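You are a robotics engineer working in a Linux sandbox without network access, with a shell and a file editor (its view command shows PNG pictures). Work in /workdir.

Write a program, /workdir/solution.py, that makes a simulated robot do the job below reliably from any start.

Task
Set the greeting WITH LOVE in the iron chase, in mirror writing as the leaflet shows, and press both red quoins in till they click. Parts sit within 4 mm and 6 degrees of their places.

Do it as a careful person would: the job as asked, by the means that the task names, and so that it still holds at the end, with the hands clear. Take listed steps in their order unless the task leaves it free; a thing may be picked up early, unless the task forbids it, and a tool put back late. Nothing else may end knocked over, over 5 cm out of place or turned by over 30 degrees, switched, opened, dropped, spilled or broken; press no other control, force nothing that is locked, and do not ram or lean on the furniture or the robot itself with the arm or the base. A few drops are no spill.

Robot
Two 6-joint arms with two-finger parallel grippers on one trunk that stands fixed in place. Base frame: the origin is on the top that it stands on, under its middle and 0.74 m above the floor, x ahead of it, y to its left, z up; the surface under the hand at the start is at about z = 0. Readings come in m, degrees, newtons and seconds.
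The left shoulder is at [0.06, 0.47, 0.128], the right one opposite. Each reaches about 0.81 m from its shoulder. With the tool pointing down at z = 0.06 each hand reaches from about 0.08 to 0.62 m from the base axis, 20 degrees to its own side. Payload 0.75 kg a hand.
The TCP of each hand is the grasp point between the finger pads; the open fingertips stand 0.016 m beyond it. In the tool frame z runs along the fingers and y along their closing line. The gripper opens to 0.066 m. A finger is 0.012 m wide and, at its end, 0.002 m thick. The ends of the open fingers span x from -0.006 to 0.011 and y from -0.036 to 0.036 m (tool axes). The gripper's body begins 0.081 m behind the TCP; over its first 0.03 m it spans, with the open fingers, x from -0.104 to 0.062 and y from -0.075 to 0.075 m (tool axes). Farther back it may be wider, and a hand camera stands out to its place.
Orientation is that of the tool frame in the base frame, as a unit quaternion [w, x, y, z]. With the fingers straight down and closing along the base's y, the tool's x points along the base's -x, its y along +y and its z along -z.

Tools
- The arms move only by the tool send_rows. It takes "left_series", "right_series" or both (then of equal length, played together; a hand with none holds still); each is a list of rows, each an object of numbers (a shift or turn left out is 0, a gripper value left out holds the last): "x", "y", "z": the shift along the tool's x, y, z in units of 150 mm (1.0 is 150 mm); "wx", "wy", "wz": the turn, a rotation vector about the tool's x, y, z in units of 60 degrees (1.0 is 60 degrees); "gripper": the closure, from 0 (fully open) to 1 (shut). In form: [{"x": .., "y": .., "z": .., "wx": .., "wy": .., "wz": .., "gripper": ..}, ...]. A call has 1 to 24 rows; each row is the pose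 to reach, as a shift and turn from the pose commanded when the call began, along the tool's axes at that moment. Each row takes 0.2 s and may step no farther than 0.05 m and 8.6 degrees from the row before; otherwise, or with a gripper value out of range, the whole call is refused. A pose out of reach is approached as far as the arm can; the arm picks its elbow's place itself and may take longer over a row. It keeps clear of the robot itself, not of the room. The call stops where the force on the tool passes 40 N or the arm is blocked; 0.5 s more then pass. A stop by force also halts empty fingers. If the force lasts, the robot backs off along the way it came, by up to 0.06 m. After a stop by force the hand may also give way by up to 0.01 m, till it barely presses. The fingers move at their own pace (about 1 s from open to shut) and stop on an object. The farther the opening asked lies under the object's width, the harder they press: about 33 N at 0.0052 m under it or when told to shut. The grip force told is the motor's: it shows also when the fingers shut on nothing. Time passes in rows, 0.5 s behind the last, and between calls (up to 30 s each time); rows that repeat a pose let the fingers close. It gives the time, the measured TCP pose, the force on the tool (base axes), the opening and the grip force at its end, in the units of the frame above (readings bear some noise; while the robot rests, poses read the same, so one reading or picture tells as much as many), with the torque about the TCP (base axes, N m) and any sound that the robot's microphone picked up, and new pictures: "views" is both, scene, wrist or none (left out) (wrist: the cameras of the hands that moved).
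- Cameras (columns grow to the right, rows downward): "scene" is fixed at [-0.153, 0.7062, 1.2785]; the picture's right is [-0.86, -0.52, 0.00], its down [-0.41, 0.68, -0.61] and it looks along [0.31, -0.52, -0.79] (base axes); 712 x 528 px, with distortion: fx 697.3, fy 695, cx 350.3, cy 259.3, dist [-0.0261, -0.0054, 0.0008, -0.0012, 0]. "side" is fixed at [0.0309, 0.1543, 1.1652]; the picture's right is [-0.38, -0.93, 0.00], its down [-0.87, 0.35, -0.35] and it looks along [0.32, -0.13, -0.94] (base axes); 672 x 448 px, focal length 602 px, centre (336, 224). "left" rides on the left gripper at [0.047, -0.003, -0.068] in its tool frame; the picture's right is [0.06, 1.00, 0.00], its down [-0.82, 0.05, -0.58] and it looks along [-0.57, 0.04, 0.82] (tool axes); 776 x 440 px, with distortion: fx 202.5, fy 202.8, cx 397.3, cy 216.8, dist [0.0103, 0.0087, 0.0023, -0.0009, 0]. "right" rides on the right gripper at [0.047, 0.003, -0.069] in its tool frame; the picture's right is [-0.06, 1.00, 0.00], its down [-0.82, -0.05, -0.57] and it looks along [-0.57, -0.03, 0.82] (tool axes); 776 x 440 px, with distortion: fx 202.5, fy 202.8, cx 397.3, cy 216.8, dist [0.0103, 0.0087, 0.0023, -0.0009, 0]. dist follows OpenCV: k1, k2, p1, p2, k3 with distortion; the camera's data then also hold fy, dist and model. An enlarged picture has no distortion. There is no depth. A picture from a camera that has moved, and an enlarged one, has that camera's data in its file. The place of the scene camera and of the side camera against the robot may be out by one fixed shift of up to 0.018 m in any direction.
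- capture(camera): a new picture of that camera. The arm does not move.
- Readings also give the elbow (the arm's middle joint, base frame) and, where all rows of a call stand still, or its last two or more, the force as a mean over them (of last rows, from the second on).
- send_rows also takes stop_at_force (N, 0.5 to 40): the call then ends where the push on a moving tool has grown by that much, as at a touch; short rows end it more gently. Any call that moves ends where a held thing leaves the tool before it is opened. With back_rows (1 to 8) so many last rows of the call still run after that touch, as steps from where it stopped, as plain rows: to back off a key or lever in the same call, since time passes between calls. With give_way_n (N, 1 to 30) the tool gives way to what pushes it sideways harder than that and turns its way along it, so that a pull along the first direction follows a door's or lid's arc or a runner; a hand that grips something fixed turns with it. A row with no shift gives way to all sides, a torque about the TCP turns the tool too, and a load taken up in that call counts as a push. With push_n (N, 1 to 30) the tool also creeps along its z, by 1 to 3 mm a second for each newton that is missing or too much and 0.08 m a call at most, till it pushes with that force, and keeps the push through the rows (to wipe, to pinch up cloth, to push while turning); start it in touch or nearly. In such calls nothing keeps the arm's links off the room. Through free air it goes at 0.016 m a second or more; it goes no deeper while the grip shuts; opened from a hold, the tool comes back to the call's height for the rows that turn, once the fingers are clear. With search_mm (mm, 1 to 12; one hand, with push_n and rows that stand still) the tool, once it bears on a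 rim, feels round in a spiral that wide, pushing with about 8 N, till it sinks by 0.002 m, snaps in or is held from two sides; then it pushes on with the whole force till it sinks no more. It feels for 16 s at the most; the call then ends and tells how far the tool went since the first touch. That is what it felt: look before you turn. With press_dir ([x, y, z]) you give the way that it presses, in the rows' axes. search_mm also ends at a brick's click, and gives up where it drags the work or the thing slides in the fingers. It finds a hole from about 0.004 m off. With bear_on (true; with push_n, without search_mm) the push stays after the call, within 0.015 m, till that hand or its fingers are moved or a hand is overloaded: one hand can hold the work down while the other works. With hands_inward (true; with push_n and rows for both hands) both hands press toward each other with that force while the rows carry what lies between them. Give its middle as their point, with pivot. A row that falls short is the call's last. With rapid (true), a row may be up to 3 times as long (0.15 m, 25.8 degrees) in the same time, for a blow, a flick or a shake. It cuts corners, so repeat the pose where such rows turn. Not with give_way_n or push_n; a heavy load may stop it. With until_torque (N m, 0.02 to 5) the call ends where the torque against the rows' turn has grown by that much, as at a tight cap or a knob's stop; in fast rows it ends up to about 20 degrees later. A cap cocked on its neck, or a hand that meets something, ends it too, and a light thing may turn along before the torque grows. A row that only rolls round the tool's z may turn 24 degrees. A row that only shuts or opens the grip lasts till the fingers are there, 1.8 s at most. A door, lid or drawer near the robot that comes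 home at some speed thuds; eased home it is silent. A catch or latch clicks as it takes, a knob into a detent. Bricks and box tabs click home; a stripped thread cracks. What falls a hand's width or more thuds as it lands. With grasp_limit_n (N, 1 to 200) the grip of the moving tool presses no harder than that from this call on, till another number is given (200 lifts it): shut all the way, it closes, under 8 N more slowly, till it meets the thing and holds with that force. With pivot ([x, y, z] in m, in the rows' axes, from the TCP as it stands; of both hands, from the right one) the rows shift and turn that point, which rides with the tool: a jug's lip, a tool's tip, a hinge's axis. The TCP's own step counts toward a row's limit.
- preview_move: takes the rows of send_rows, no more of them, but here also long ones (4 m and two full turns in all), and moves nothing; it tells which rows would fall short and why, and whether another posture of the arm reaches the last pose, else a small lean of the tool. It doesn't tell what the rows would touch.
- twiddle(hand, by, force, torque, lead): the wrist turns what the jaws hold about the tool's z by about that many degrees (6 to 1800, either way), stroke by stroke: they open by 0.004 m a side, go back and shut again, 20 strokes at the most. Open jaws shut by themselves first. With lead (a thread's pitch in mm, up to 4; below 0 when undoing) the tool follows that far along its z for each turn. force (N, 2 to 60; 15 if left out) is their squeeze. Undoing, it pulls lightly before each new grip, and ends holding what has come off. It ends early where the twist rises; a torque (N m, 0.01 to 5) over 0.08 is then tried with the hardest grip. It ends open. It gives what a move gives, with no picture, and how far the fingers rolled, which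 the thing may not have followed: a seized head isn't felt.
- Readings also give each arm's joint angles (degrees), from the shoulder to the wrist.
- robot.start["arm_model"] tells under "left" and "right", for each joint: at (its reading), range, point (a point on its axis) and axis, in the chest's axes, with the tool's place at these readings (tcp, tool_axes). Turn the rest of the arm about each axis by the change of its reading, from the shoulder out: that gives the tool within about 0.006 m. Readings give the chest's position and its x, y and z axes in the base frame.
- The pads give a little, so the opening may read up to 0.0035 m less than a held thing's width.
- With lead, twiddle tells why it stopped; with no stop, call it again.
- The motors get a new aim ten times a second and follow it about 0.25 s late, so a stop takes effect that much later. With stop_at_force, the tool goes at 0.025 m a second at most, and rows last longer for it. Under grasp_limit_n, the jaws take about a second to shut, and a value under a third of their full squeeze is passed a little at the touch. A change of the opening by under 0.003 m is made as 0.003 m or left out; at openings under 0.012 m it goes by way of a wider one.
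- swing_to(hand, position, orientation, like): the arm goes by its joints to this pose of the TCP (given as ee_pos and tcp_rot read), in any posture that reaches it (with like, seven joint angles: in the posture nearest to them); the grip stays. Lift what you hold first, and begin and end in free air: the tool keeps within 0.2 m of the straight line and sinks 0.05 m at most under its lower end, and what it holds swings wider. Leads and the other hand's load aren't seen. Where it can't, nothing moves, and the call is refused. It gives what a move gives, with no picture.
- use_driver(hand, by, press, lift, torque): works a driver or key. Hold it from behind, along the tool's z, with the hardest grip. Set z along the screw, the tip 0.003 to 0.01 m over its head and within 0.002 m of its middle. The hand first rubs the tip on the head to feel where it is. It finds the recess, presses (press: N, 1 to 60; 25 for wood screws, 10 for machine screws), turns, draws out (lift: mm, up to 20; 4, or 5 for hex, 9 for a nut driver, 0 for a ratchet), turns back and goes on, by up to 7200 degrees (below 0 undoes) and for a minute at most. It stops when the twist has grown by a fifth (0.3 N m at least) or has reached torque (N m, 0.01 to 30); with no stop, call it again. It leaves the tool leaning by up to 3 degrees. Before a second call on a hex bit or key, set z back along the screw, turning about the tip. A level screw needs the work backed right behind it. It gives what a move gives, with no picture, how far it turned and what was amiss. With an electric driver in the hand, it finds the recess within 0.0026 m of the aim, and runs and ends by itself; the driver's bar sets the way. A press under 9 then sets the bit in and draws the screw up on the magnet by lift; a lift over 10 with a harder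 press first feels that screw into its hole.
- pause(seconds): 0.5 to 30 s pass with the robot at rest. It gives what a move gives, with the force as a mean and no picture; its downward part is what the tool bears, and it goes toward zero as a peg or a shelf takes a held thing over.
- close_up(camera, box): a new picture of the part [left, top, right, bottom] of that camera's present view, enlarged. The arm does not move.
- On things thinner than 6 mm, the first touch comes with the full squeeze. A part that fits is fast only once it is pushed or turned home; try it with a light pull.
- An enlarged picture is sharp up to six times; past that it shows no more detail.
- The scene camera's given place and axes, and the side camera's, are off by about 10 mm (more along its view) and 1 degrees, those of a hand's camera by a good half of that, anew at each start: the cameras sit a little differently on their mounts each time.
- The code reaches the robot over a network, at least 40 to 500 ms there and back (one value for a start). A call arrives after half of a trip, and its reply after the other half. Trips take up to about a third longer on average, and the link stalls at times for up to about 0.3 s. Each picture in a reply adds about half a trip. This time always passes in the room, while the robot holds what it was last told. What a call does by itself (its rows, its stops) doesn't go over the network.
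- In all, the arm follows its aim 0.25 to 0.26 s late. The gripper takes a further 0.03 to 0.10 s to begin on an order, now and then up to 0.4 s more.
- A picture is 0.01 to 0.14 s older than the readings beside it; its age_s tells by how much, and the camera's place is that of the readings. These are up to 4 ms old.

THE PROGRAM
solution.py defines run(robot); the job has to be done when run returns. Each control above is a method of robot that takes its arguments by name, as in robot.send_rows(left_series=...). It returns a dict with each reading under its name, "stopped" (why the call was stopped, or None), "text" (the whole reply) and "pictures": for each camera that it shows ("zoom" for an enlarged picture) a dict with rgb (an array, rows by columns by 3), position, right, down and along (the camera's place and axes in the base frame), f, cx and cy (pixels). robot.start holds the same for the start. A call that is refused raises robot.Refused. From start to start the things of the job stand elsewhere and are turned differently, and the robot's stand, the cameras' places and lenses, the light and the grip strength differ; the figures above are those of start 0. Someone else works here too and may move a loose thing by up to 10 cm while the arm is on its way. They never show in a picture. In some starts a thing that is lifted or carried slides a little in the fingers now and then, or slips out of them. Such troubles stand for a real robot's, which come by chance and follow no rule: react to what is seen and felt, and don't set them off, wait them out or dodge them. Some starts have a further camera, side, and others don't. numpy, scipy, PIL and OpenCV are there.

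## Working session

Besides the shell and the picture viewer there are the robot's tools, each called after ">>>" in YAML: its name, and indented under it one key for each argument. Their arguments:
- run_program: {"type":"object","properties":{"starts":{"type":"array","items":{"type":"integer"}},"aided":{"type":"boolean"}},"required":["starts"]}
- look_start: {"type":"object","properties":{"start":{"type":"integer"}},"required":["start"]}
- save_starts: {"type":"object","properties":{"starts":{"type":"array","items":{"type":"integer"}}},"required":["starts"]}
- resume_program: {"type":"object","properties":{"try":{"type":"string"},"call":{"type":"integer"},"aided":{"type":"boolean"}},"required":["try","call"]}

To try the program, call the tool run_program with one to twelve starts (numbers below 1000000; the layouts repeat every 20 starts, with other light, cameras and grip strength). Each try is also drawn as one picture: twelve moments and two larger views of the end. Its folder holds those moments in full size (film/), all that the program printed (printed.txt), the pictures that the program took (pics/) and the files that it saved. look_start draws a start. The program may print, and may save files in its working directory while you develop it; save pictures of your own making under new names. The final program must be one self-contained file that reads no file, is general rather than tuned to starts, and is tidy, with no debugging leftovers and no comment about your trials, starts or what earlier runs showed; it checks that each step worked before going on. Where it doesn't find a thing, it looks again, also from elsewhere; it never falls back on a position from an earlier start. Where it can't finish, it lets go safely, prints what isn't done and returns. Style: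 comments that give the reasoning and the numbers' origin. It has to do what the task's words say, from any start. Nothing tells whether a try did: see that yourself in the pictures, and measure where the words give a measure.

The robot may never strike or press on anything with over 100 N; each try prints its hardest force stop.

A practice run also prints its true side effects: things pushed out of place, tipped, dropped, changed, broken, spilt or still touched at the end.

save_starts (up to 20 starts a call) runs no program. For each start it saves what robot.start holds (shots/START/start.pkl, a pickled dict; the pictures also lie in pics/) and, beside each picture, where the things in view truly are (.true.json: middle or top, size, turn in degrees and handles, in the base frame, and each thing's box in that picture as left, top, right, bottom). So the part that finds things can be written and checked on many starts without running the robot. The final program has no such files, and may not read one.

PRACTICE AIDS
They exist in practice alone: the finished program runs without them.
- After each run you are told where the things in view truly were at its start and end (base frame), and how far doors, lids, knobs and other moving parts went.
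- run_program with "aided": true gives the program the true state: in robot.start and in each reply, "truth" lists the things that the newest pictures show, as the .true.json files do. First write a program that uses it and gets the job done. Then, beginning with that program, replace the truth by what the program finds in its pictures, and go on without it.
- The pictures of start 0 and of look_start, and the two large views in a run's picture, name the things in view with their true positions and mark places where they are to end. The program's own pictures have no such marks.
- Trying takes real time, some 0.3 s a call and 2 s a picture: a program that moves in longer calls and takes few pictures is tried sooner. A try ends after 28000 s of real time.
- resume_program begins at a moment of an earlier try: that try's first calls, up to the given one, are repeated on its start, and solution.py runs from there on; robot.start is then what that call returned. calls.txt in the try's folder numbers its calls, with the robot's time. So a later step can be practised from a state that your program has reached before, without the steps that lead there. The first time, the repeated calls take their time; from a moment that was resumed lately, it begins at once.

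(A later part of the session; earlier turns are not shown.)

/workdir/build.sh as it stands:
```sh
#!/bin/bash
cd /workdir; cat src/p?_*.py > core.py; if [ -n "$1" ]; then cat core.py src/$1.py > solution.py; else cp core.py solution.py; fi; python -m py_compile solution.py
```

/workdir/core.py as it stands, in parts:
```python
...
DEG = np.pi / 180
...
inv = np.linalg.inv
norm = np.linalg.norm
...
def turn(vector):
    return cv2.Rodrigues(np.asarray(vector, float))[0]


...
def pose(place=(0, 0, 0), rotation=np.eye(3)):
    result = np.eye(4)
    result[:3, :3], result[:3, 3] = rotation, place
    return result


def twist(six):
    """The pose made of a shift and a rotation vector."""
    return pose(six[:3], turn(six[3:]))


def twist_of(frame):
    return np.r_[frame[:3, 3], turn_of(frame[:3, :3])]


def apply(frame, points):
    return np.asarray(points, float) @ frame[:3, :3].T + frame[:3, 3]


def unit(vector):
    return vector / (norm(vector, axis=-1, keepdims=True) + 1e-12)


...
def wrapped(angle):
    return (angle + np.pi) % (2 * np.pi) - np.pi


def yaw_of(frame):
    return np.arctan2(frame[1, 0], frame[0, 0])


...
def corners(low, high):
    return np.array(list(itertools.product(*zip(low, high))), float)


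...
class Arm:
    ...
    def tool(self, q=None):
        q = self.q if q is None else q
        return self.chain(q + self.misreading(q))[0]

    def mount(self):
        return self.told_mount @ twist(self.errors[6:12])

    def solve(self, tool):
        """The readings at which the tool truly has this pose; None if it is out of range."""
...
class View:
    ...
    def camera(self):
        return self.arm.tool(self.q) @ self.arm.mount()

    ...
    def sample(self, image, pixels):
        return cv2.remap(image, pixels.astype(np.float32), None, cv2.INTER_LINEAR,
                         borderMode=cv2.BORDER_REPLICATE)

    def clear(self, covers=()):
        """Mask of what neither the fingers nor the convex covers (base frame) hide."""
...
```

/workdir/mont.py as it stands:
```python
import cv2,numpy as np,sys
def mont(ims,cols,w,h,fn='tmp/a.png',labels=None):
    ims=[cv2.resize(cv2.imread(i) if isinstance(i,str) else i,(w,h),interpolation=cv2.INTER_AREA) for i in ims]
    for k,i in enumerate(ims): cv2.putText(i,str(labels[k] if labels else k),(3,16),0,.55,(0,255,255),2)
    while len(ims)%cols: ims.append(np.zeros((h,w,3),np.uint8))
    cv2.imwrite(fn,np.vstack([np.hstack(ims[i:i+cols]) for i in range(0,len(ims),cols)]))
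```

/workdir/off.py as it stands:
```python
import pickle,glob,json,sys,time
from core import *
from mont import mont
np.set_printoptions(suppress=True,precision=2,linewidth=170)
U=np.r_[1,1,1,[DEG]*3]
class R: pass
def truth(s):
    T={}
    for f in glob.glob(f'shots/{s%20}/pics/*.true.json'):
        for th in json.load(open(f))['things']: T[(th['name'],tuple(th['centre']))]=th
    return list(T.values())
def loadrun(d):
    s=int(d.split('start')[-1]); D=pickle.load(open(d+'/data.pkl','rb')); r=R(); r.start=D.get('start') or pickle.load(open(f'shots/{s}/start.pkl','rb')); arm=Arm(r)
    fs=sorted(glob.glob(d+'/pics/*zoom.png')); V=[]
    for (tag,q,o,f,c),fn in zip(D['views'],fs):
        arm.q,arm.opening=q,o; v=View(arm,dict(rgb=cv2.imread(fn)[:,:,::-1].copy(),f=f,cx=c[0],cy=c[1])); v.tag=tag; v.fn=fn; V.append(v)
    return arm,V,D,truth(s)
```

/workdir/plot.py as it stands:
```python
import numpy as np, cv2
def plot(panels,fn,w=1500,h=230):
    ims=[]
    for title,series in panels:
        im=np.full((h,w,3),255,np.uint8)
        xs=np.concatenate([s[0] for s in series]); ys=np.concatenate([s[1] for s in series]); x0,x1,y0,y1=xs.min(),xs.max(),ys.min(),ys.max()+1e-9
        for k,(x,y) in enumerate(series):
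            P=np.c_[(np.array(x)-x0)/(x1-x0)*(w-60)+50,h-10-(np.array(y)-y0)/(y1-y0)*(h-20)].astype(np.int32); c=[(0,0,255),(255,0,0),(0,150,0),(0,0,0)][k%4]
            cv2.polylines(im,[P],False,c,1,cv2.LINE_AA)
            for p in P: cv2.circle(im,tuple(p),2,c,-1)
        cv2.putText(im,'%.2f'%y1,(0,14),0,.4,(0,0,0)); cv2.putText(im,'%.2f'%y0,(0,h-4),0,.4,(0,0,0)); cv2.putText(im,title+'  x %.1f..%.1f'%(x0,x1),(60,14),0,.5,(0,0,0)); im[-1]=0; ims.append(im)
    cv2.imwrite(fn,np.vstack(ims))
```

View /workdir/tmp/a.png

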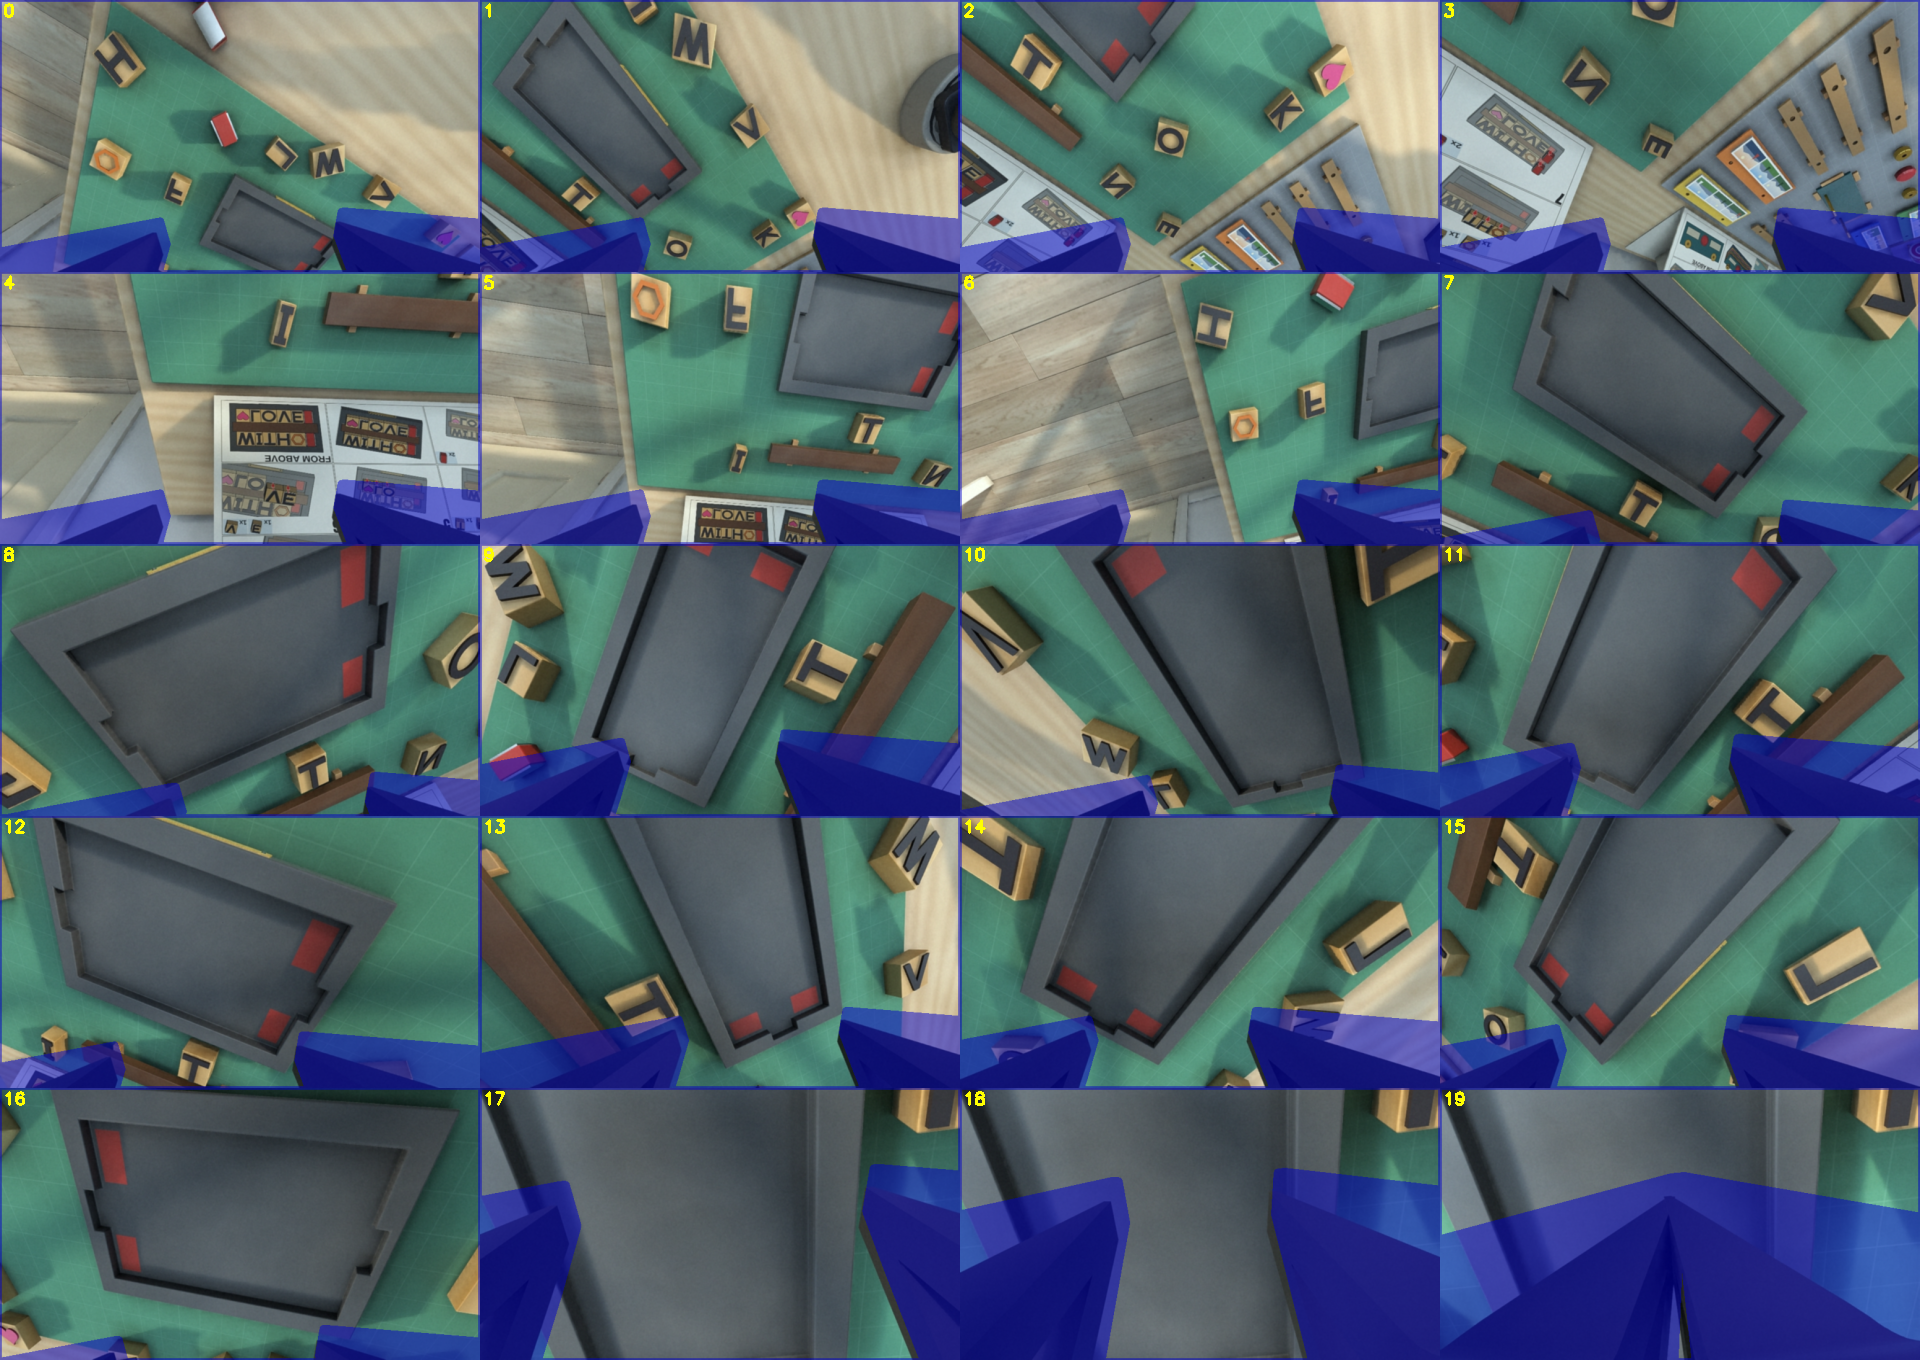

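```bash
cd /workdir && python - <<'E'
from off import *
from plot import plot
P=[[] for j in range(6)]
for s in (7,17,0):
    arm,V,D,T=loadrun(f'runs/010_start{s}')
    L=D['log']
    if s==17:
        for a,b,dr,aim,q,free,ok in L[17:35]: print('want',np.clip((b-a)/DEG,-9,9),'err',(q-b)/DEG)
    W=np.array([(b-a)/DEG for a,b,*_ in L[17:]]); G=np.array([(l[4]-l[0])/DEG for l in L[17:]]); m=np.abs(W).max(1)<1
    for j in range(6): P[j].append((W[m,j],G[m,j]))
im=np.full((700,1050,3),255,np.uint8)
for j in range(6):
    o=np.array([175+350*(j%3),175+350*(j//3)]); k=300
    cv2.line(im,tuple(o+[-170,170]),tuple(o+[170,-170]),(200,200,200)); cv2.line(im,tuple(o+[-170,0]),tuple(o+[170,0]),(200,200,200));cv2.line(im,tuple(o+[0,-170]),tuple(o+[0,170]),(200,200,200))
    for c,(w,g) in zip([(0,0,255),(255,0,0),(0,150,0)],P[j]):
        for x,y in zip(w,g): cv2.circle(im,tuple((o+np.clip([x*k,-y*k],-170,170)).astype(int)),2,c,-1)
cv2.imwrite('tmp/a.png',im)
E
```

```text
want [ 9.    9.   -6.88 -9.   -9.    9.  ] err [-0.22  0.12 -0.14  0.11 -0.12 -0.44]
want [ 0.16 -0.18  0.23  0.    0.    0.34] err [ 0.16 -0.03  0.   -0.09  0.03  0.16]
want [-0.12  0.04 -0.02  0.    0.    0.  ] err [ 0.05  0.19 -0.17  0.07  0.09  0.  ]
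want [-0.08 -0.14  0.11  0.    0.    0.  ] err [-0.24  0.09 -0.08  0.13  0.08  0.  ]
want [ 0.18 -0.05  0.02  0.    0.    0.  ] err [ 0.17 -0.01 -0.02  0.07 -0.05  0.  ]
want [ 0.01  0.8   1.09 -0.31 -2.   -0.06] err [ 0.    0.37 -0.26  0.02  0.29 -0.04]
want [-5.16 -9.    9.   -0.02 -0.44 -5.12] err [ 0.16 -0.38  0.2  -0.08 -0.1   0.52]
want [-0.11  0.33 -0.13  0.    0.   -0.43] err [ 0.02  0.17  0.11  0.01  0.05 -0.07]
want [-0.02 -0.14 -0.15  0.    0.    0.  ] err [ 0.04 -0.03  0.04 -0.09 -0.12  0.  ]
want [ 0.02 -0.05  0.04  0.    0.    0.  ] err [-0.01 -0.   -0.02  0.01  0.08  0.  ]
want [-0.09  1.02  1.02  0.16 -1.96 -0.02] err [ 0.02  0.19 -0.17 -0.2   0.13 -0.08]
want [ 0.86  2.87 -3.95  0.2   0.93  0.97] err [ 0.18  0.26 -0.3   0.13  0.19  0.03]
want [-0.25 -0.15  0.17  0.    0.    0.  ] err [ 0.07 -0.09 -0.15  0.01  0.24  0.  ]
want [-0.07  0.22 -0.02  0.    0.    0.  ] err [-0.26  0.22 -0.02  0.08 -0.05  0.  ]
want [ 0.21 -0.25  0.06  0.    0.    0.  ] err [-0.22 -0.37  0.36 -0.01 -0.28 -0.1 ]
want [ 0.23  0.21 -0.16  0.    0.    0.  ] err [ 0.07  0.11  0.12  0.   -0.14  0.  ]
want [ 0.05  0.77  1.01 -0.21 -1.93  0.07] err [-0.03  0.28 -0.22  0.02  0.05  0.03]
want [-4.96 -4.8   1.87 -0.02  2.82 -5.03] err [-0.28  0.09  0.01 -0.01 -0.03 -0.17]
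```

View /workdir/tmp/a.png

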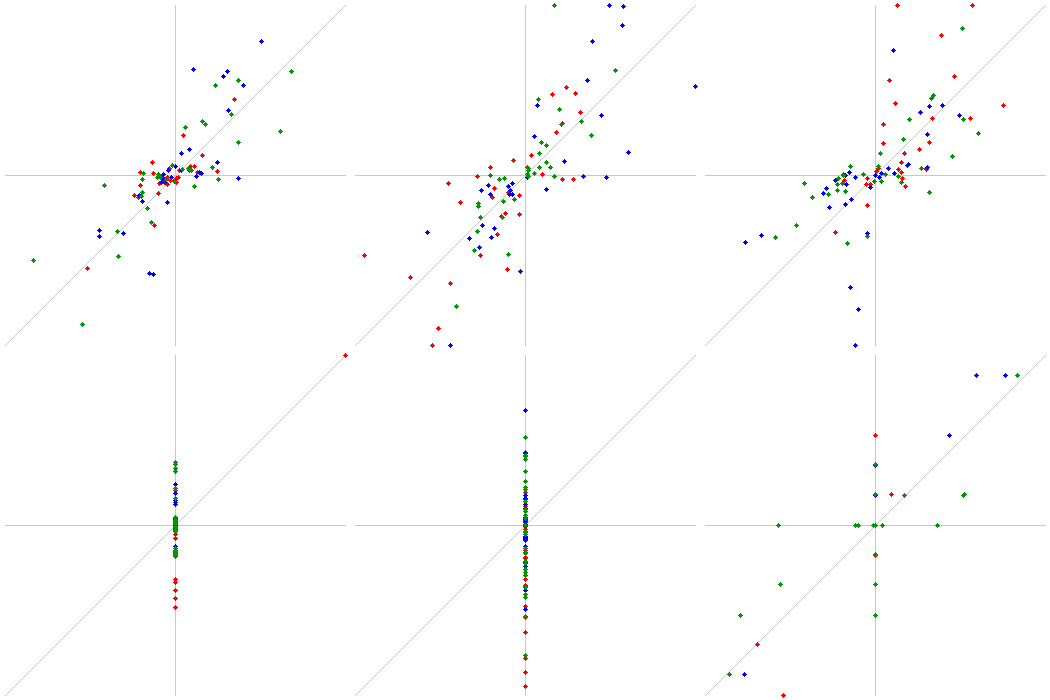

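```bash
cd /workdir && python - <<'E'
from off import *
ims=[]
for s in (7,17,0):
    arm,V,D,T=loadrun(f'runs/010_start{s}')
    for k in (0,1,2):
        L=np.log(V[k].rgb.astype(np.float32)+4); o=L[...,0]-L[...,1]; b=L[...,1]-L[...,2]
        ims+= [V[k].rgb[:,:,::-1].copy(), cv2.applyColorMap(np.clip((o+.8)/2*255,0,255).astype(np.uint8),cv2.COLORMAP_TURBO)]
bar=cv2.applyColorMap(np.tile(np.linspace(0,255,776).astype(np.uint8),(40,1)),cv2.COLORMAP_TURBO)
for v in (-.6,-.4,-.2,0,.2,.4,.6,.8,1): cv2.putText(bar,'|%.1f'%v,(int((v+.8)/2*776),28),0,.8,(255,255,255),2)
ims[1][-40:,:bar.shape[1]]=bar[:,:ims[1].shape[1]]
mont(ims,4,480,272)
E
```

```text
(no output)
```

View /workdir/tmp/a.png

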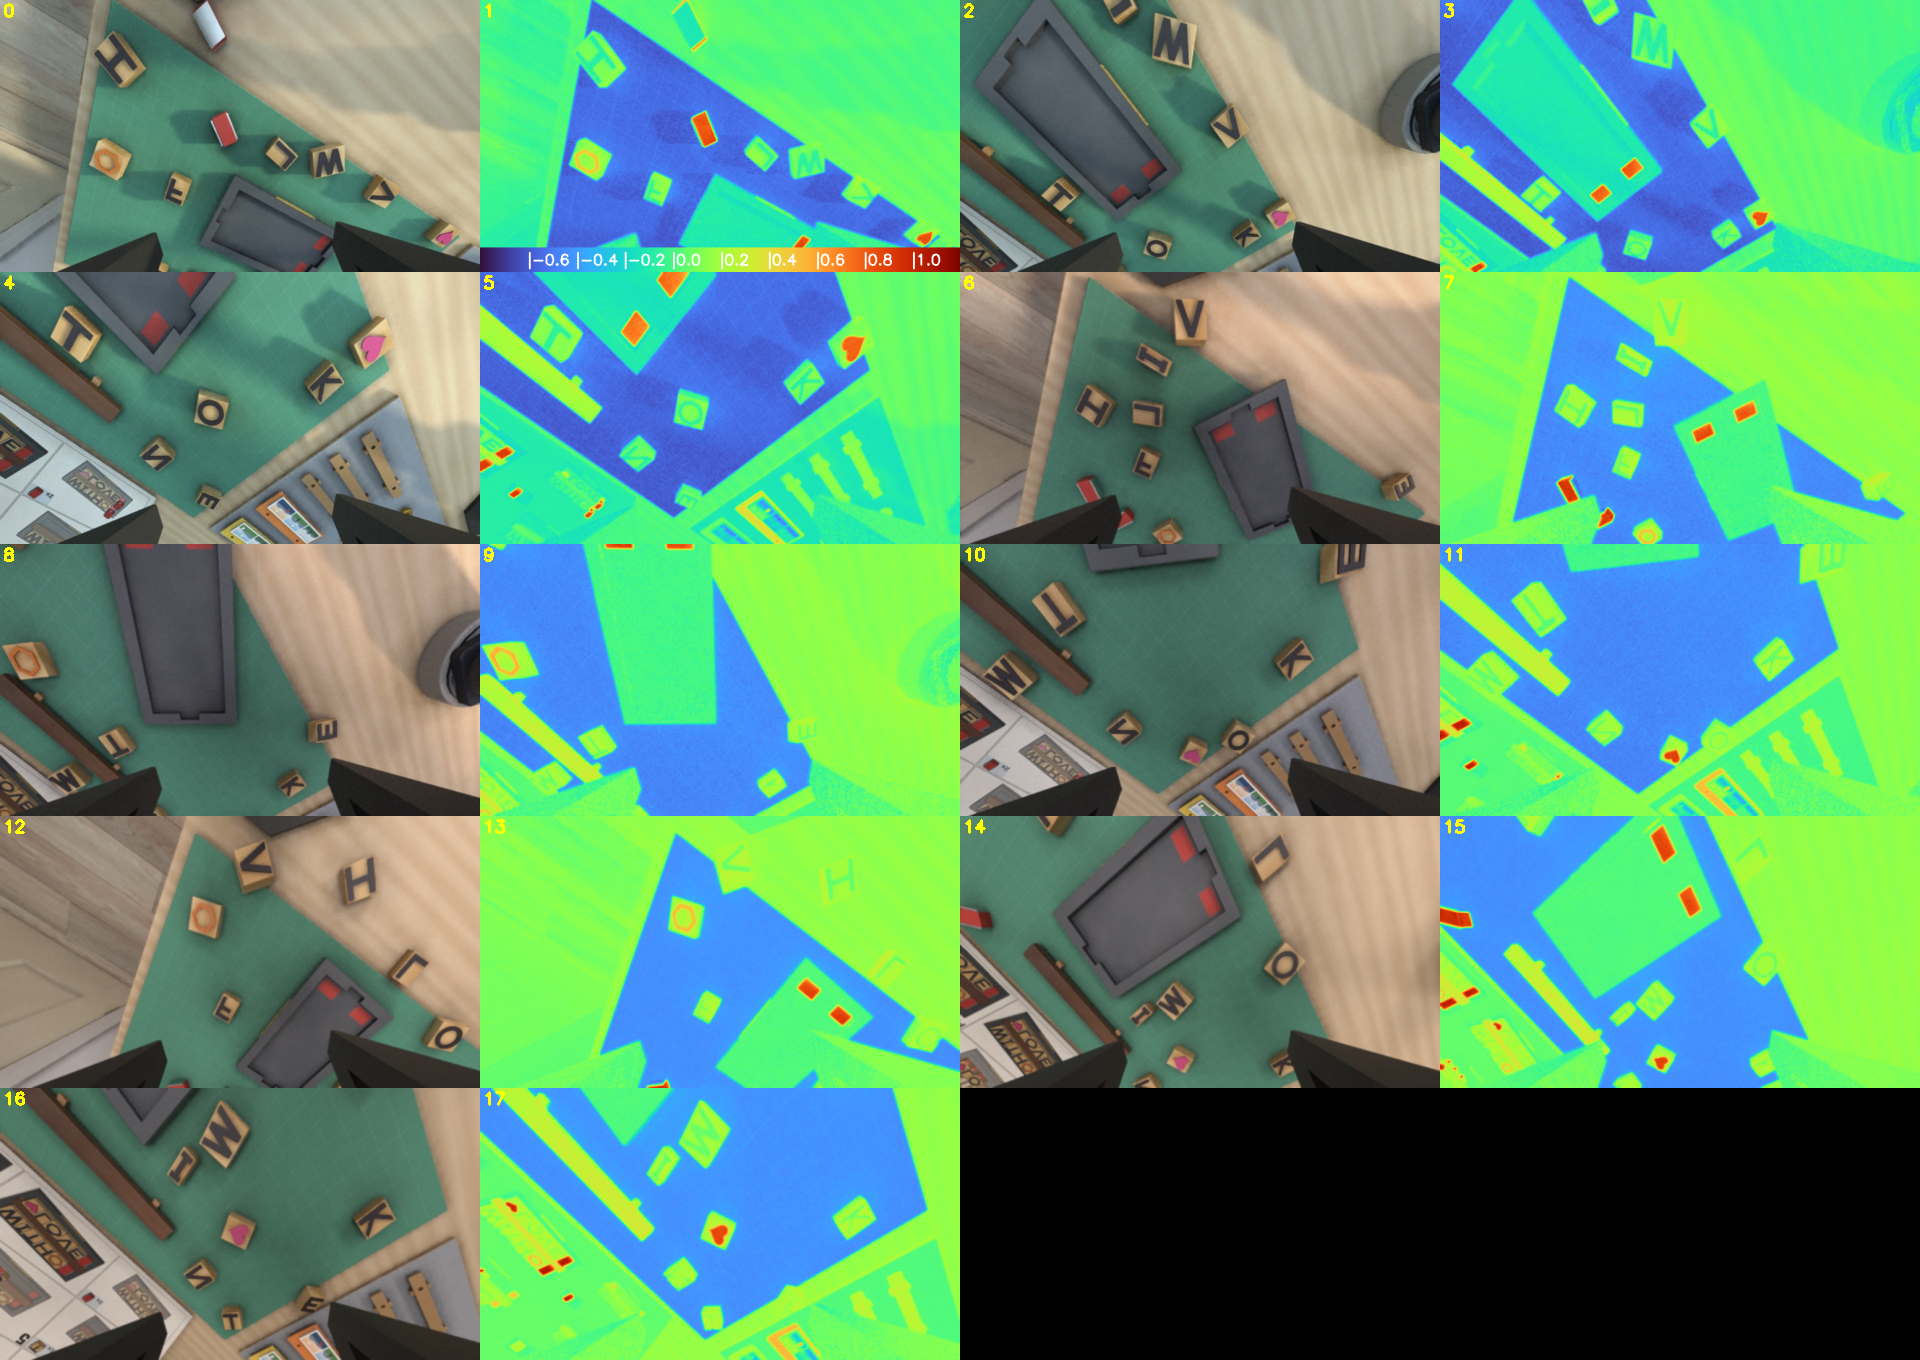

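```bash
cd /workdir && cat > src/p4_shapes.py <<'E'
# ---------------------------------------------------------------- the things

# Sizes are measured from enlarged pictures. A thing's origin is the middle of its underside;
# its x runs along the rows of type, its y towards the top of the letters.
# A cue weighs log red, green and blue so that it falls when an edge is crossed outwards.
DARK, WARM, ORANGE, NO_CUE = np.array([[-1, 0, 0], [1, -1, 0], [1, 0, -1], [0, 0, 0]], float)


def rectangle(x0, y0, x1, y1):
    return [(x0, y0), (x1, y0), (x1, y1), (x0, y1)]


def mirrored(right_half):
    return right_half + [(-x, y) for x, y in right_half[::-1] if x]


class Shape:
    """A thing's box and sample points on the edges that a camera can see of it."""

    def __init__(self, name, size, symmetric=False):
        self.name, self.size, self.symmetric = name, np.array(size, float), symmetric
        self.low, self.high = self.size * (-0.5, -0.5, 0), self.size * (0.5, 0.5, 1)
        self.corners = corners(self.low, self.high)
        self.outline = rectangle(*self.low[:2], *self.high[:2])
        self.middle = self.size * (0, 0, 0.5)
        # One row a sample: point, tangent, outward, cue, the wall's normal, and the least
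        # and most cosine between that normal and the line of sight at which it shows.
        self.edges = np.zeros((0, 17))

    def add_wall(self, outline, foot, top, cue, spacing, hole=False, crease=True):
        """An upright wall is bounded by its top seen from behind, by its foot from in front."""
        outline = np.array(outline, float)
        if (cv2.contourArea(outline.astype(np.float32), True) < 0) != hole:
            outline = outline[::-1]
        kinds = [(top, cue, -1, 0), (foot, cue, 0, 1)] + [(top, NO_CUE, 0.12, 1)] * crease
        rows = []
        for a, b in zip(outline, np.roll(outline, -1, 0)):
            along = np.r_[unit(b - a), 0]
            outward = np.cross(along, Z)
            count = max(1, round(norm(b - a) / spacing))
            rows += [np.r_[a + (b - a) * (i + 0.5) / count, z, along, outward, colour, outward, least, most]
                     for i in range(count) for z, colour, least, most in kinds]
        self.edges = np.r_[self.edges, rows]


class Block(Shape):
    """A block of type: a wooden body 21 mm high with its sign 2 mm proud."""

    def __init__(self, name, width, sign, hole=None, cue=DARK, symmetric=False):
        super().__init__(name, (width, 34, 23), symmetric)
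        self.cue = cue
        self.add_wall(self.outline, 0, 21, NO_CUE, 3)
        ink = np.zeros((240, 240), np.float32)      # the sign, at 4 pixels a millimetre
        for outline, inked in ((sign, 1), (hole, 0)):
            if outline is not None:
                self.add_wall(outline, 21, 23, cue, 1.8, hole=not inked, crease=False)
                cv2.fillPoly(ink, [np.round((np.array(outline) + 30) * 4).astype(np.int32)], inked)
        self.ink = cv2.GaussianBlur(ink, (0, 0), 3)

    def ink_at(self, points):
        return cv2.remap(self.ink, ((points[..., :2] + 30) * 4).astype(np.float32), None, cv2.INTER_LINEAR)


def make_blocks():
    """The type as seen from above, so in mirror writing: signs are 30 high, strokes 5.7 wide."""
    t = np.linspace(0, 2 * np.pi, 40, endpoint=False)
    circle, six = np.c_[np.cos(t), np.sin(t)], np.arange(6) * 60 * DEG
    hexagon = np.c_[np.cos(six), np.sin(six)]
    heart = 0.8125 * np.c_[16 * np.sin(t) ** 3,
                           13 * np.cos(t) - 5 * np.cos(2 * t) - 2 * np.cos(3 * t) - np.cos(4 * t)]
    half_n = [(13.5, 15), (7.8, 15), (-7.8, -6), (-7.8, 15), (-13.5, 15)]
    blocks = [
        Block('W', 40, mirrored([(3.1, 15), (7.8, -2.3), (11.7, 15), (18, 15), (11.2, -15),
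                                 (4.9, -15), (0, 3.1)])),
        Block('I', 16, mirrored([(6, 15), (6, 9.3), (2.85, 9.3), (2.85, -9.3), (6, -9.3), (6, -15)]),
              symmetric=True),
        Block('T', 29, mirrored([(12.5, 15), (12.5, 9.3), (2.85, 9.3), (2.85, -15)])),
        Block('H', 31, mirrored([(7.8, 2.85), (7.8, 15), (13.5, 15), (13.5, -15), (7.8, -15),
                                 (7.8, -2.85)]), symmetric=True),
        Block('hexagon', 34, 15 * hexagon, 10.7 * hexagon, ORANGE, symmetric=True),
        Block('heart', 30, heart + (0, 2.1), cue=WARM),
        Block('L', 24, [(4.3, 15), (10, 15), (10, -15), (-10, -15), (-10, -9.3), (4.3, -9.3)]),
        Block('O', 36, circle * (16, 15), circle * (10.3, 9.3), symmetric=True),
        Block('V', 33, mirrored([(0, -6.7), (8.2, 15), (14.5, 15), (3.15, -15)])),
        Block('E', 27, [(-11.5, 15), (11.5, 15), (11.5, -15), (-11.5, -15), (-11.5, -9.3), (5.8, -9.3),
                        (5.8, -2.85), (-7.9, -2.85), (-7.9, 2.85), (5.8, 2.85), (5.8, 9.3), (-11.5, 9.3)]),
        # Spare type, known so that it is told apart and left alone.
        Block('F', 26, [(-11, 15), (11, 15), (11, -15), (5.3, -15), (5.3, -2.85), (-7.5, -2.85),
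                        (-7.5, 2.85), (5.3, 2.85), (5.3, 9.3), (-11, 9.3)]),
        Block('K', 28, [(12, 15), (12, -15), (6.3, -15), (6.3, -3.3), (-5.8, -15), (-12, -15), (3.3, 0),
                        (-12, 15), (-5.8, 15), (6.3, 3.3), (6.3, 15)]),
        Block('N', 31, half_n + [(-x, -y) for x, y in half_n], symmetric=True)]
    return {block.name: block for block in blocks}


def make_chase():
    chase = Shape('chase', (202, 120.8, 16))
    chase.add_wall(chase.outline, 0, RIM, WARM, 5)
    chase.add_wall(mirrored([(END, SIDE), (END, NOTCH), (95.6, NOTCH), (95.6, -NOTCH), (END, -NOTCH),
                             (END, -SIDE)]), FLOOR, RIM, NO_CUE, 4, hole=True)
    for side in (-1, 1):
        chase.add_wall(rectangle(-84.6, side * 16.3, -68.2, side * 42.9), FLOOR, FLOOR, WARM, 2.5, crease=False)
    return chase


def make_bar():
    bar = Shape('bar', (189, 24, 11), symmetric=True)
    bar.add_wall(bar.outline, 0, 11, WARM, 2.5)
    return bar


# In the chase: height of floor and rim, half the room inside, half the notches' width.
FLOOR, RIM, END, SIDE, NOTCH = 6.0, 16.0, 87.5, 47.14, 12.55
BLOCKS, CHASE, BAR = make_blocks(), make_chase(), make_bar()
MAT_TOP = 9.0


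E
cat > src/p5_find.py <<'E'
# ---------------------------------------------------------------- finding things

def edge_hits(view, mask, shape, frame, reach):
    """Search across each visible model edge, up to `reach` mm, for the edge in the picture."""
    to_camera = inv(view.camera()) @ frame
    edges = shape.edges
    facing = (unit(inv(to_camera)[:3, 3] - edges[:, :3]) * edges[:, 12:15]).sum(1)
    pixels = view.pixels(apply(to_camera, edges[:, :3]))
    column, row = np.clip(pixels, 0, (view.width - 1, view.height - 1)).astype(int).T
    use = (facing > edges[:, 15]) & (facing <= edges[:, 16]) & (mask[row, column] > 0)
    if reach > 1.5:         # far from the answer, only edges with a colour cue can be trusted
        use &= edges[:, 9:12].any(1)
    if use.sum() < 4:
        return None
    edges, pixels = edges[use], pixels[use]
    points, cue = edges[:, :3], edges[:, 9:12]
    along, outward = (view.pixels(apply(to_camera, points + 0.1 * edges[:, k:k + 3])) - pixels for k in (3, 6))
    normal = unit(along)[:, ::-1] * (1, -1)
    normal *= np.sign((normal * outward).sum(1, keepdims=True))
    scale = np.median(apply(to_camera, points)[:, 2]) / view.f      # mm a pixel
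    radius = max(2.0, reach / scale)
    stride = max(0.5, radius / 16)
    steps = np.arange(-int(radius / stride) - 1, int(radius / stride) + 2) * stride
    lines = pixels[:, None] + steps[:, None] * normal[:, None]
    colours = np.mean([view.sample(view.rgb, lines + k * unit(along)[:, None]) for k in (-2, 0, 2)], 0)
    slope = np.gradient(colours, axis=1)
    fall = -(np.gradient(np.log(colours + 4), axis=1) * cue[:, None]).sum(2)
    if reach > 1.5:
        strength, least, plenty = fall / stride, 0.015, 0.06
    else:
        strength, least, plenty = norm(slope, axis=2) / stride * (fall >= 0), 1.2, 8.0
    before, at, after = strength[:, :-2], strength[:, 1:-1], strength[:, 2:]
    # Among clear edges the nearest wins.
    merit = ((at >= before) & (at > after) & (at > least)) * at / (at + plenty)
    best = (merit * np.exp(-0.5 * (steps[1:-1] / radius) ** 2)).argmax(1)
    pick = np.arange(len(best)), best
    offset = steps[1:-1][best] + stride * 0.5 * (before - after)[pick] / ((before - 2 * at + after)[pick] - 1e-9)
    found = merit[pick] > 0
    target = (pixels * normal).sum(1) + offset
    return points[found], normal[found], target[found], scale, len(points)


def fit(views, shape, start, doubt, reaches, covers=()):
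    """Move a thing's pose until its edges lie on those in the views.

    `doubt` is how far `start` may be out, in the thing's own axes. Returns the pose, the
    share of its visible edges that were met, and the information matrix of the result.
    """
    frame, share = start, 0.0
    prior = information = np.diag(1 / np.array(doubt, float) ** 2)
    masks = [view.clear(covers) for view in views]
    for reach in reaches:
        hits = [(view, inv(view.camera()), edge_hits(view, mask, shape, frame, reach))
                for view, mask in zip(views, masks)]
        for _ in range(3):
            information, pull = prior.copy(), -prior @ twist_of(inv(start) @ frame)
            met = sought = 0
            for view, from_base, hit in hits:
                if hit is None:
                    continue
                points, normal, target, scale, count = hit
                to_camera = from_base @ frame
                seen = apply(to_camera, points)
                miss = (target - (view.pixels(seen) * normal).sum(1)) * scale
                across = np.c_[normal, -(normal * seen[:, :2]).sum(1) / seen[:, 2]]
                across = across @ to_camera[:3, :3] * (view.f * scale / seen[:, 2:])
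                slope = np.c_[across, np.cross(points, across)]
                noise = 0.15 + 0.6 * scale      # the model's own error, and the pixels'
                weight = 1 / (1 + (miss / max(reach / 4, 0.7 * noise)) ** 2) / (2 * noise) ** 2
                information += slope.T * weight @ slope
                pull += slope.T * weight @ miss
                met, sought = met + (np.abs(miss) < noise).sum(), sought + count
            frame = frame @ twist(np.linalg.solve(information, pull))
            share = met / max(sought, 30)
    return frame, share, information


def overhead(view, height, step, window):
    """The view laid flat on a level plane: its colours' logs, their mask, each cell's place."""
    xs, ys = (np.arange(low, high, step) for low, high in zip(*window))
    places = np.stack([*np.meshgrid(xs, ys), np.full((len(ys), len(xs)), height)], -1)
    seen = apply(inv(view.camera()), places)
    pixels = view.pixels(seen)
    valid = (view.sample(view.clear(), pixels) > 0) & (seen[..., 2] > 1)
    blur = 0.4 * step * view.f / np.median(seen[valid][:, 2]) if valid.any() else 1
    return np.log(view.sample(cv2.GaussianBlur(view.rgb, (0, 0), blur), pixels) + np.float32(4)), valid, places


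def around(place, distance):
    return place[:2] - distance, place[:2] + distance


def turned_grid(radius, step, yaw):
    """The cells of a square patch, in the axes of a thing that is turned by yaw."""
    ticks = np.arange(-int(radius / step), int(radius / step) + 1) * step
    return np.stack(np.meshgrid(ticks, ticks), -1) @ turn(yaw * Z)[:2, :2]


def peaks(score, least, apart):
    """Cells that are the best within `apart` cells, best first."""
    best = cv2.dilate(score, np.ones((2 * apart + 1,) * 2, np.uint8))
    cells = np.argwhere((score >= best) & (score > least))
    return [tuple(cell) for cell in cells[np.argsort(-score[tuple(cells.T)])]]


def slab_guesses(view, shape, warmth, height, window):
    """Poses at which a rectangle of this warmth (log red over green) stands out in a view."""
    step = min(shape.size[1] / 8, 5)
    logs, valid, places = overhead(view, height, step, window)
    evidence = (2 * np.exp(-((logs @ WARM - warmth) / 0.13) ** 2) - 1) * valid
    yaws = np.arange(0, 180, 4) * DEG
    scores = []
    for yaw in yaws:
        beyond = (np.abs(turned_grid(130, step, yaw)) - shape.high[:2]).max(2)
        inside, ring = beyond < 0, (beyond > 3) & (beyond < 14)
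        scores.append(cv2.filter2D(evidence, -1, inside / inside.sum() - 0.5 * ring / ring.sum(),
                                   borderType=cv2.BORDER_CONSTANT))
    score, best = np.max(scores, 0), np.argmax(scores, 0)
    return [(score[cell], pose(places[cell] - shape.size * Z, turn(yaws[best[cell]] * Z)))
            for cell in peaks(score, 0.4, 12)[:2]]


def likeness(view, block, frame):
    """Correlation of a block's face in the view with its sign; 0 if faint or mostly hidden."""
    face = np.stack(np.meshgrid(np.arange(block.low[0] + 1, block.high[0] - 0.9, 0.7),
                                np.arange(-16, 16.1, 0.7)), -1)
    pixels = view.pixels(apply(inv(view.camera()) @ frame, np.dstack([face, face[..., 0] * 0 + 22])))
    shown = view.sample(view.clear(), pixels) > 0
    if shown.mean() < 0.7:
        return 0.0
    ink = block.ink_at(face)[shown]
    seen = np.log(view.sample(view.rgb, pixels)[shown] + 4.0) @ block.cue
    spread = np.cov(ink, seen)
    return spread[0, 1] / np.sqrt(spread[0, 0] * spread[1, 1]) if spread[0, 1] > 0.25 * spread[0, 0] else 0.0


class SignFinder:
    """Finds blocks by correlating a flattened view with every sign at every 10 degrees."""
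    STEP, RADIUS = 1.6, 24

    def __init__(self):
        self.kinds, signs, faces = [], [], []
        for block in BLOCKS.values():
            for yaw in np.arange(0, 180 if block.symmetric else 360, 10) * DEG:
                cells = turned_grid(self.RADIUS, self.STEP, yaw)
                face = (np.abs(cells) < block.high[:2] - 0.5).all(2)
                ink = block.ink_at(cells)
                self.kinds.append((block, yaw))
                signs.append(unit(((ink - ink[face].mean()) * face).ravel()))
                faces.append(face.ravel() / np.sqrt(face.sum()))
        self.signs, self.faces = np.array(signs, np.float32).T, np.array(faces, np.float32).T

    def find(self, view, height, window):
        """(likeness, block, pose) of each block whose top is near this height."""
        logs, valid, places = overhead(view, height, self.STEP, window)
        dark = -(logs[..., 1] + logs[..., 2]) / 2       # all signs are dark in green and blue
        dark -= dark.mean()
        mean = cv2.blur(dark, (15, 15))
        lively = cv2.blur(dark ** 2, (15, 15)) - mean ** 2 > 0.09 ** 2
        lively &= cv2.blur(np.float32(logs @ ORANGE > 0.15), (19, 19)) > 0.12     # wood is near
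        lively &= cv2.blur(np.float32(valid), (19, 19)) > 0.85
        half = int(self.RADIUS / self.STEP)
        patches = np.lib.stride_tricks.sliding_window_view(np.pad(dark, half, 'edge'), (2 * half + 1,) * 2)
        score = np.zeros(dark.shape, np.float32)
        cells = np.argwhere(lively)
        for batch in np.array_split(cells, len(cells) // 3000 + 1):
            if len(batch):
                score[tuple(batch.T)] = self.correlate(patches[tuple(batch.T)]).max(1)
        found = []
        for cell in peaks(score, 0.5, 7)[:25]:
            near = cells[np.abs(cells - cell).max(1) <= 4]
            scores = self.correlate(patches[tuple(near.T)])
            tried = []
            for k in np.argsort(-scores.max(0)):
                block, yaw = self.kinds[k]
                if len(tried) == 4 or scores[:, k].max() < score[cell] - 0.2:
                    break
                if any(block is other and abs(wrapped(yaw - angle)) < 25 * DEG for _, other, _, angle in tried):
                    continue
                guess = pose(places[tuple(near[scores[:, k].argmax()])] - 22 * Z, turn(yaw * Z))
                frame = fit([view], block, guess, (6, 6, 8, 0.25, 0.25, 0.3), (3, 2, 1.6, 1, 0.6))[0]
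                tried.append((likeness(view, block, frame), block, frame, yaw))
            found.append(max(tried, key=lambda entry: entry[0])[:3])
        found.sort(key=lambda entry: -entry[0])
        return [entry for entry in found if entry[0] > 0.7]

    def correlate(self, patches):
        patches = patches.reshape(len(patches), -1)
        # The small constant keeps plain surfaces from scoring on their grain.
        return patches @ self.signs / np.sqrt(patches ** 2 @ self.faces ** 2 * (self.faces > 0).sum(0)
                                              - (patches @ self.faces) ** 2 + 1.0)


def calibrate(arm, sightings, chase):
    """Fit the arm's errors so that all sightings show one chase, lying level on the mat.

    A sighting is (posture, chase in the camera's axes, its information). Returns the chase.
    """
    # Expected sizes of the errors. A waist offset would only turn the whole scene.
    doubt = np.r_[np.array([0.01, 1.5, 1.5, 3, 3, 4]) * DEG, 4, 4, 8, [0.6 * DEG] * 3,
                  np.array([0.001, 0.1, 0.1, 0.3, 0.5, 0.001]) * DEG]
    # Readings are rounded, so no sighting counts as better than 0.25 mm and 0.1 degrees.
    floor = np.diag([0.25] * 3 + [0.1 * DEG] * 3) ** 2
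    whiten = [np.linalg.cholesky(inv(inv(information) + floor)).T for _, _, information in sightings]

    def level(values):
        return pose(values[18:21], turn(values[21] * Z))

    def misses(values):
        arm.errors = values[:18]
        view = [white @ twist_of(inv(arm.tool(q) @ arm.mount() @ seen) @ level(values))
                for (q, seen, _), white in zip(sightings, whiten)]
        return np.r_[np.concatenate(view), values[:18] / doubt, (values[20] - MAT_TOP) / 1.0]

    start = np.r_[arm.errors, chase[:3, 3], yaw_of(chase)]
    result = least_squares(misses, start, x_scale=np.r_[doubt, 5, 5, 5, 0.05], loss='soft_l1', f_scale=2)
    arm.errors = result.x[:18]
    arm.residual = result.fun
    return level(result.x)


E
./build.sh dev_data; cat >> off.py <<'E'
def draw(v,shape,frame,im=None,col=(0,255,255)):
    im=v.rgb[:,:,::-1].copy() if im is None else im
    M=inv(v.camera())@frame; e=shape.edges; fc=(unit(inv(M)[:3,3]-e[:,:3])*e[:,12:15]).sum(1); e=e[(fc>e[:,15])&(fc<=e[:,16])]
    for p in v.pixels(apply(M,e[:,:3])):
        if np.abs(p).max()<3000: cv2.circle(im,tuple((p*16).astype(int)),14,col,-1,cv2.LINE_AA,4)
    return im
WIN=(np.array([20,-680]),np.array([660,200]))
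def matlevel(V):
    o=np.concatenate([(np.log(v.rgb[::4,::4]+4.)@WARM).ravel() for v in V]); return np.median(o[o<-.25])
def calib(arm,V,verbose=True):
    S=[v for v in V if v.tag=='survey']; m=matlevel(S); G=[]
    for v in S:
        for sc,g in slab_guesses(v,CHASE,m+.48,22,WIN): G.append((sc,v,g))
    G.sort(key=lambda e:-e[0]); res=[]
    for sc,v,g in G[:3]:
        for fl in (0,np.pi):
            f,sh,H=fit([v],CHASE,g@pose(rotation=turn(fl*Z)),(20,20,15,.08,.08,.15),(10,6,3,1.4,.8)); res.append((sh,sc,v,f,H))
    if verbose: print('mat',m,[(round(r[0],2),round(r[1],2)) for r in res])
    sh,sc,v,C,H=max(res,key=lambda r:r[0]); si=[(v.q,inv(v.camera())@C,H)]; ims=[]
    C=calibrate(arm,si,C)
    for v in V:
        if v.tag!='cal': continue
        f,sh,H=fit([v],CHASE,C,(15,15,10,.06,.06,.1),(16,10,6,3,1.4,.8,.5)); ims.append(draw(v,CHASE,f))
        if verbose: print(round(sh,2),twist_of(inv(C)@f)/U)
        if sh>.4: si.append((v.q,inv(v.camera())@f,H)); C=calibrate(arm,si,C)
    return C,m,si,ims
E
cat > t1.py <<'E'
from off import *
for s in (7,17,0):
    arm,V,D,T=loadrun(f'runs/010_start{s}'); t=time.time()
    C,m,si,ims=calib(arm,V); print(s,time.time()-t,C[:3,3],yaw_of(C)/DEG,arm.errors[:6]/DEG,arm.errors[6:12]/U,arm.errors[12:]/DEG,arm.mount()[:3,3])
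    print(np.array([twist_of(inv(C)@arm.tool(q)@arm.mount()@M) for q,M,H in si]).std(0)/U)
    pickle.dump((arm.errors,C,m),open(f'runs/010_start{s}/cal.pkl','wb'))
    if s==17: mont(ims[:6],2,776,440)
E
python t1.py
```

```text
mat -0.5471156251711911 [(np.float64(0.82), np.float64(1.07)), (np.float64(0.85), np.float64(1.07)), (np.float64(0.77), np.float64(0.88)), (np.float64(0.89), np.float64(0.88)), (np.float64(0.65), np.float64(0.78)), (np.float64(0.97), np.float64(0.78))]
0.9 [-3.87  6.75 -0.34  0.2   0.26 -0.14]
0.78 [ 2.84 -1.31 -0.11  0.33  0.16 -0.02]
0.93 [-0.13 -0.6   0.92  0.2  -0.18  0.26]
0.86 [ 0.28 -0.52  0.57  0.02  0.68 -0.57]
0.93 [-0.36  0.53 -0.06  0.43 -0.24  0.01]
0.76 [-0.07  0.16  0.33  0.48  0.04 -0.06]
0.97 [-0.19  0.28 -0.01  0.13 -0.4   0.05]
0.93 [-0.81  0.38  0.04  0.03 -0.47 -0.09]
0.79 [ 0.23 -0.07 -0.54  0.1   0.07 -0.12]
0.8 [ 0.06 -0.09  0.12 -0.21 -0.81  0.35]
7 2.2208092212677 [ 352.66 -211.      7.77] -89.52144671624451 [ 0.    0.41  0.27  2.09 -1.45  2.13] [ 1.43 -3.19 -0.65  0.11  0.25  0.2 ] [-0.   -0.02 -0.1  -0.19 -0.08  0.  ] [ 50.19   3.32 -66.74]
[0.23 0.13 0.22 0.21 0.32 0.17]
mat -0.4428526401797841 [(np.float64(0.96), np.float64(0.95)), (np.float64(0.82), np.float64(0.95)), (np.float64(0.75), np.float64(0.89)), (np.float64(0.64), np.float64(0.89)), (np.float64(0.51), np.float64(0.59)), (np.float64(0.46), np.float64(0.59))]
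0.89 [-1.95  1.38  0.09  0.18 -0.38  0.24]
0.9 [-1.68  0.61 -0.46 -0.32  0.26 -0.01]
0.82 [-4.66  0.41 -0.56 -0.04  0.41  0.1 ]
0.82 [-0.86 -0.2   0.38 -0.09 -0.82  0.2 ]
0.9 [-1.12 -0.74  0.68 -0.29 -0.01  0.09]
0.76 [ 0.65 -0.55  0.41 -0.36 -0.25  0.15]
0.86 [ 0.8  -0.85  0.68  0.13  0.26  0.17]
0.8 [-0.2   0.03  0.28  0.28 -0.23  0.07]
0.76 [-0.15 -0.12  0.72 -0.11  1.05 -0.3 ]
0.87 [ 0.57 -0.12 -0.05 -0.03  0.   -0.1 ]
17 2.374567747116089 [ 267.85 -213.49    8.93] 55.96408939182177 [-0.   -0.27 -0.01  2.73 -0.6   1.44] [ 3.06  0.83 -1.62  0.39 -0.29 -0.23] [ 0.    0.01  0.03 -0.07  0.3   0.  ] [ 48.25   5.78 -69.64]
[0.5  0.28 0.41 0.2  0.31 0.11]
mat -0.42085002694764384 [(np.float64(0.47), np.float64(0.93)), (np.float64(0.84), np.float64(0.93)), (np.float64(0.82), np.float64(0.9)), (np.float64(0.89), np.float64(0.9)), (np.float64(0.46), np.float64(0.78)), (np.float64(0.37), np.float64(0.78))]
0.8 [ 1.06 -0.41 -0.19 -0.12 -0.82  0.24]
0.76 [-0.01 -0.55  0.22  1.53  1.73  0.57]
0.88 [-4.26  0.37  0.5  -0.31  0.21  0.12]
0.85 [ 1.97 -3.05  1.49 -0.07  0.73  0.08]
0.76 [ 0.86  0.98 -0.45 -0.44  0.74 -0.21]
0.94 [ 0.76  1.14  0.13 -0.09 -0.22 -0.04]
0.8 [-0.79 -0.65  0.26  0.97  0.07  0.1 ]
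0.83 [ 0.13  0.02  0.18  0.91  0.06 -0.27]
0.8 [ 1.28  0.94  0.29  0.78  0.46 -0.13]
0.9 [-0.66 -1.11  0.75  1.2  -0.3  -0.61]
0 2.3998963832855225 [ 327.16 -266.41   10.2 ] -6.0270233951212955 [ 0.    0.67 -0.07 -7.1   2.52  0.71] [ 1.05 -0.13 -5.28 -0.24 -0.17 -0.12] [-0.   -0.04 -0.09 -0.07  0.18  0.  ] [ 51.14   4.8  -72.2 ]
[0.5  0.43 0.25 0.43 0.51 0.28]
```

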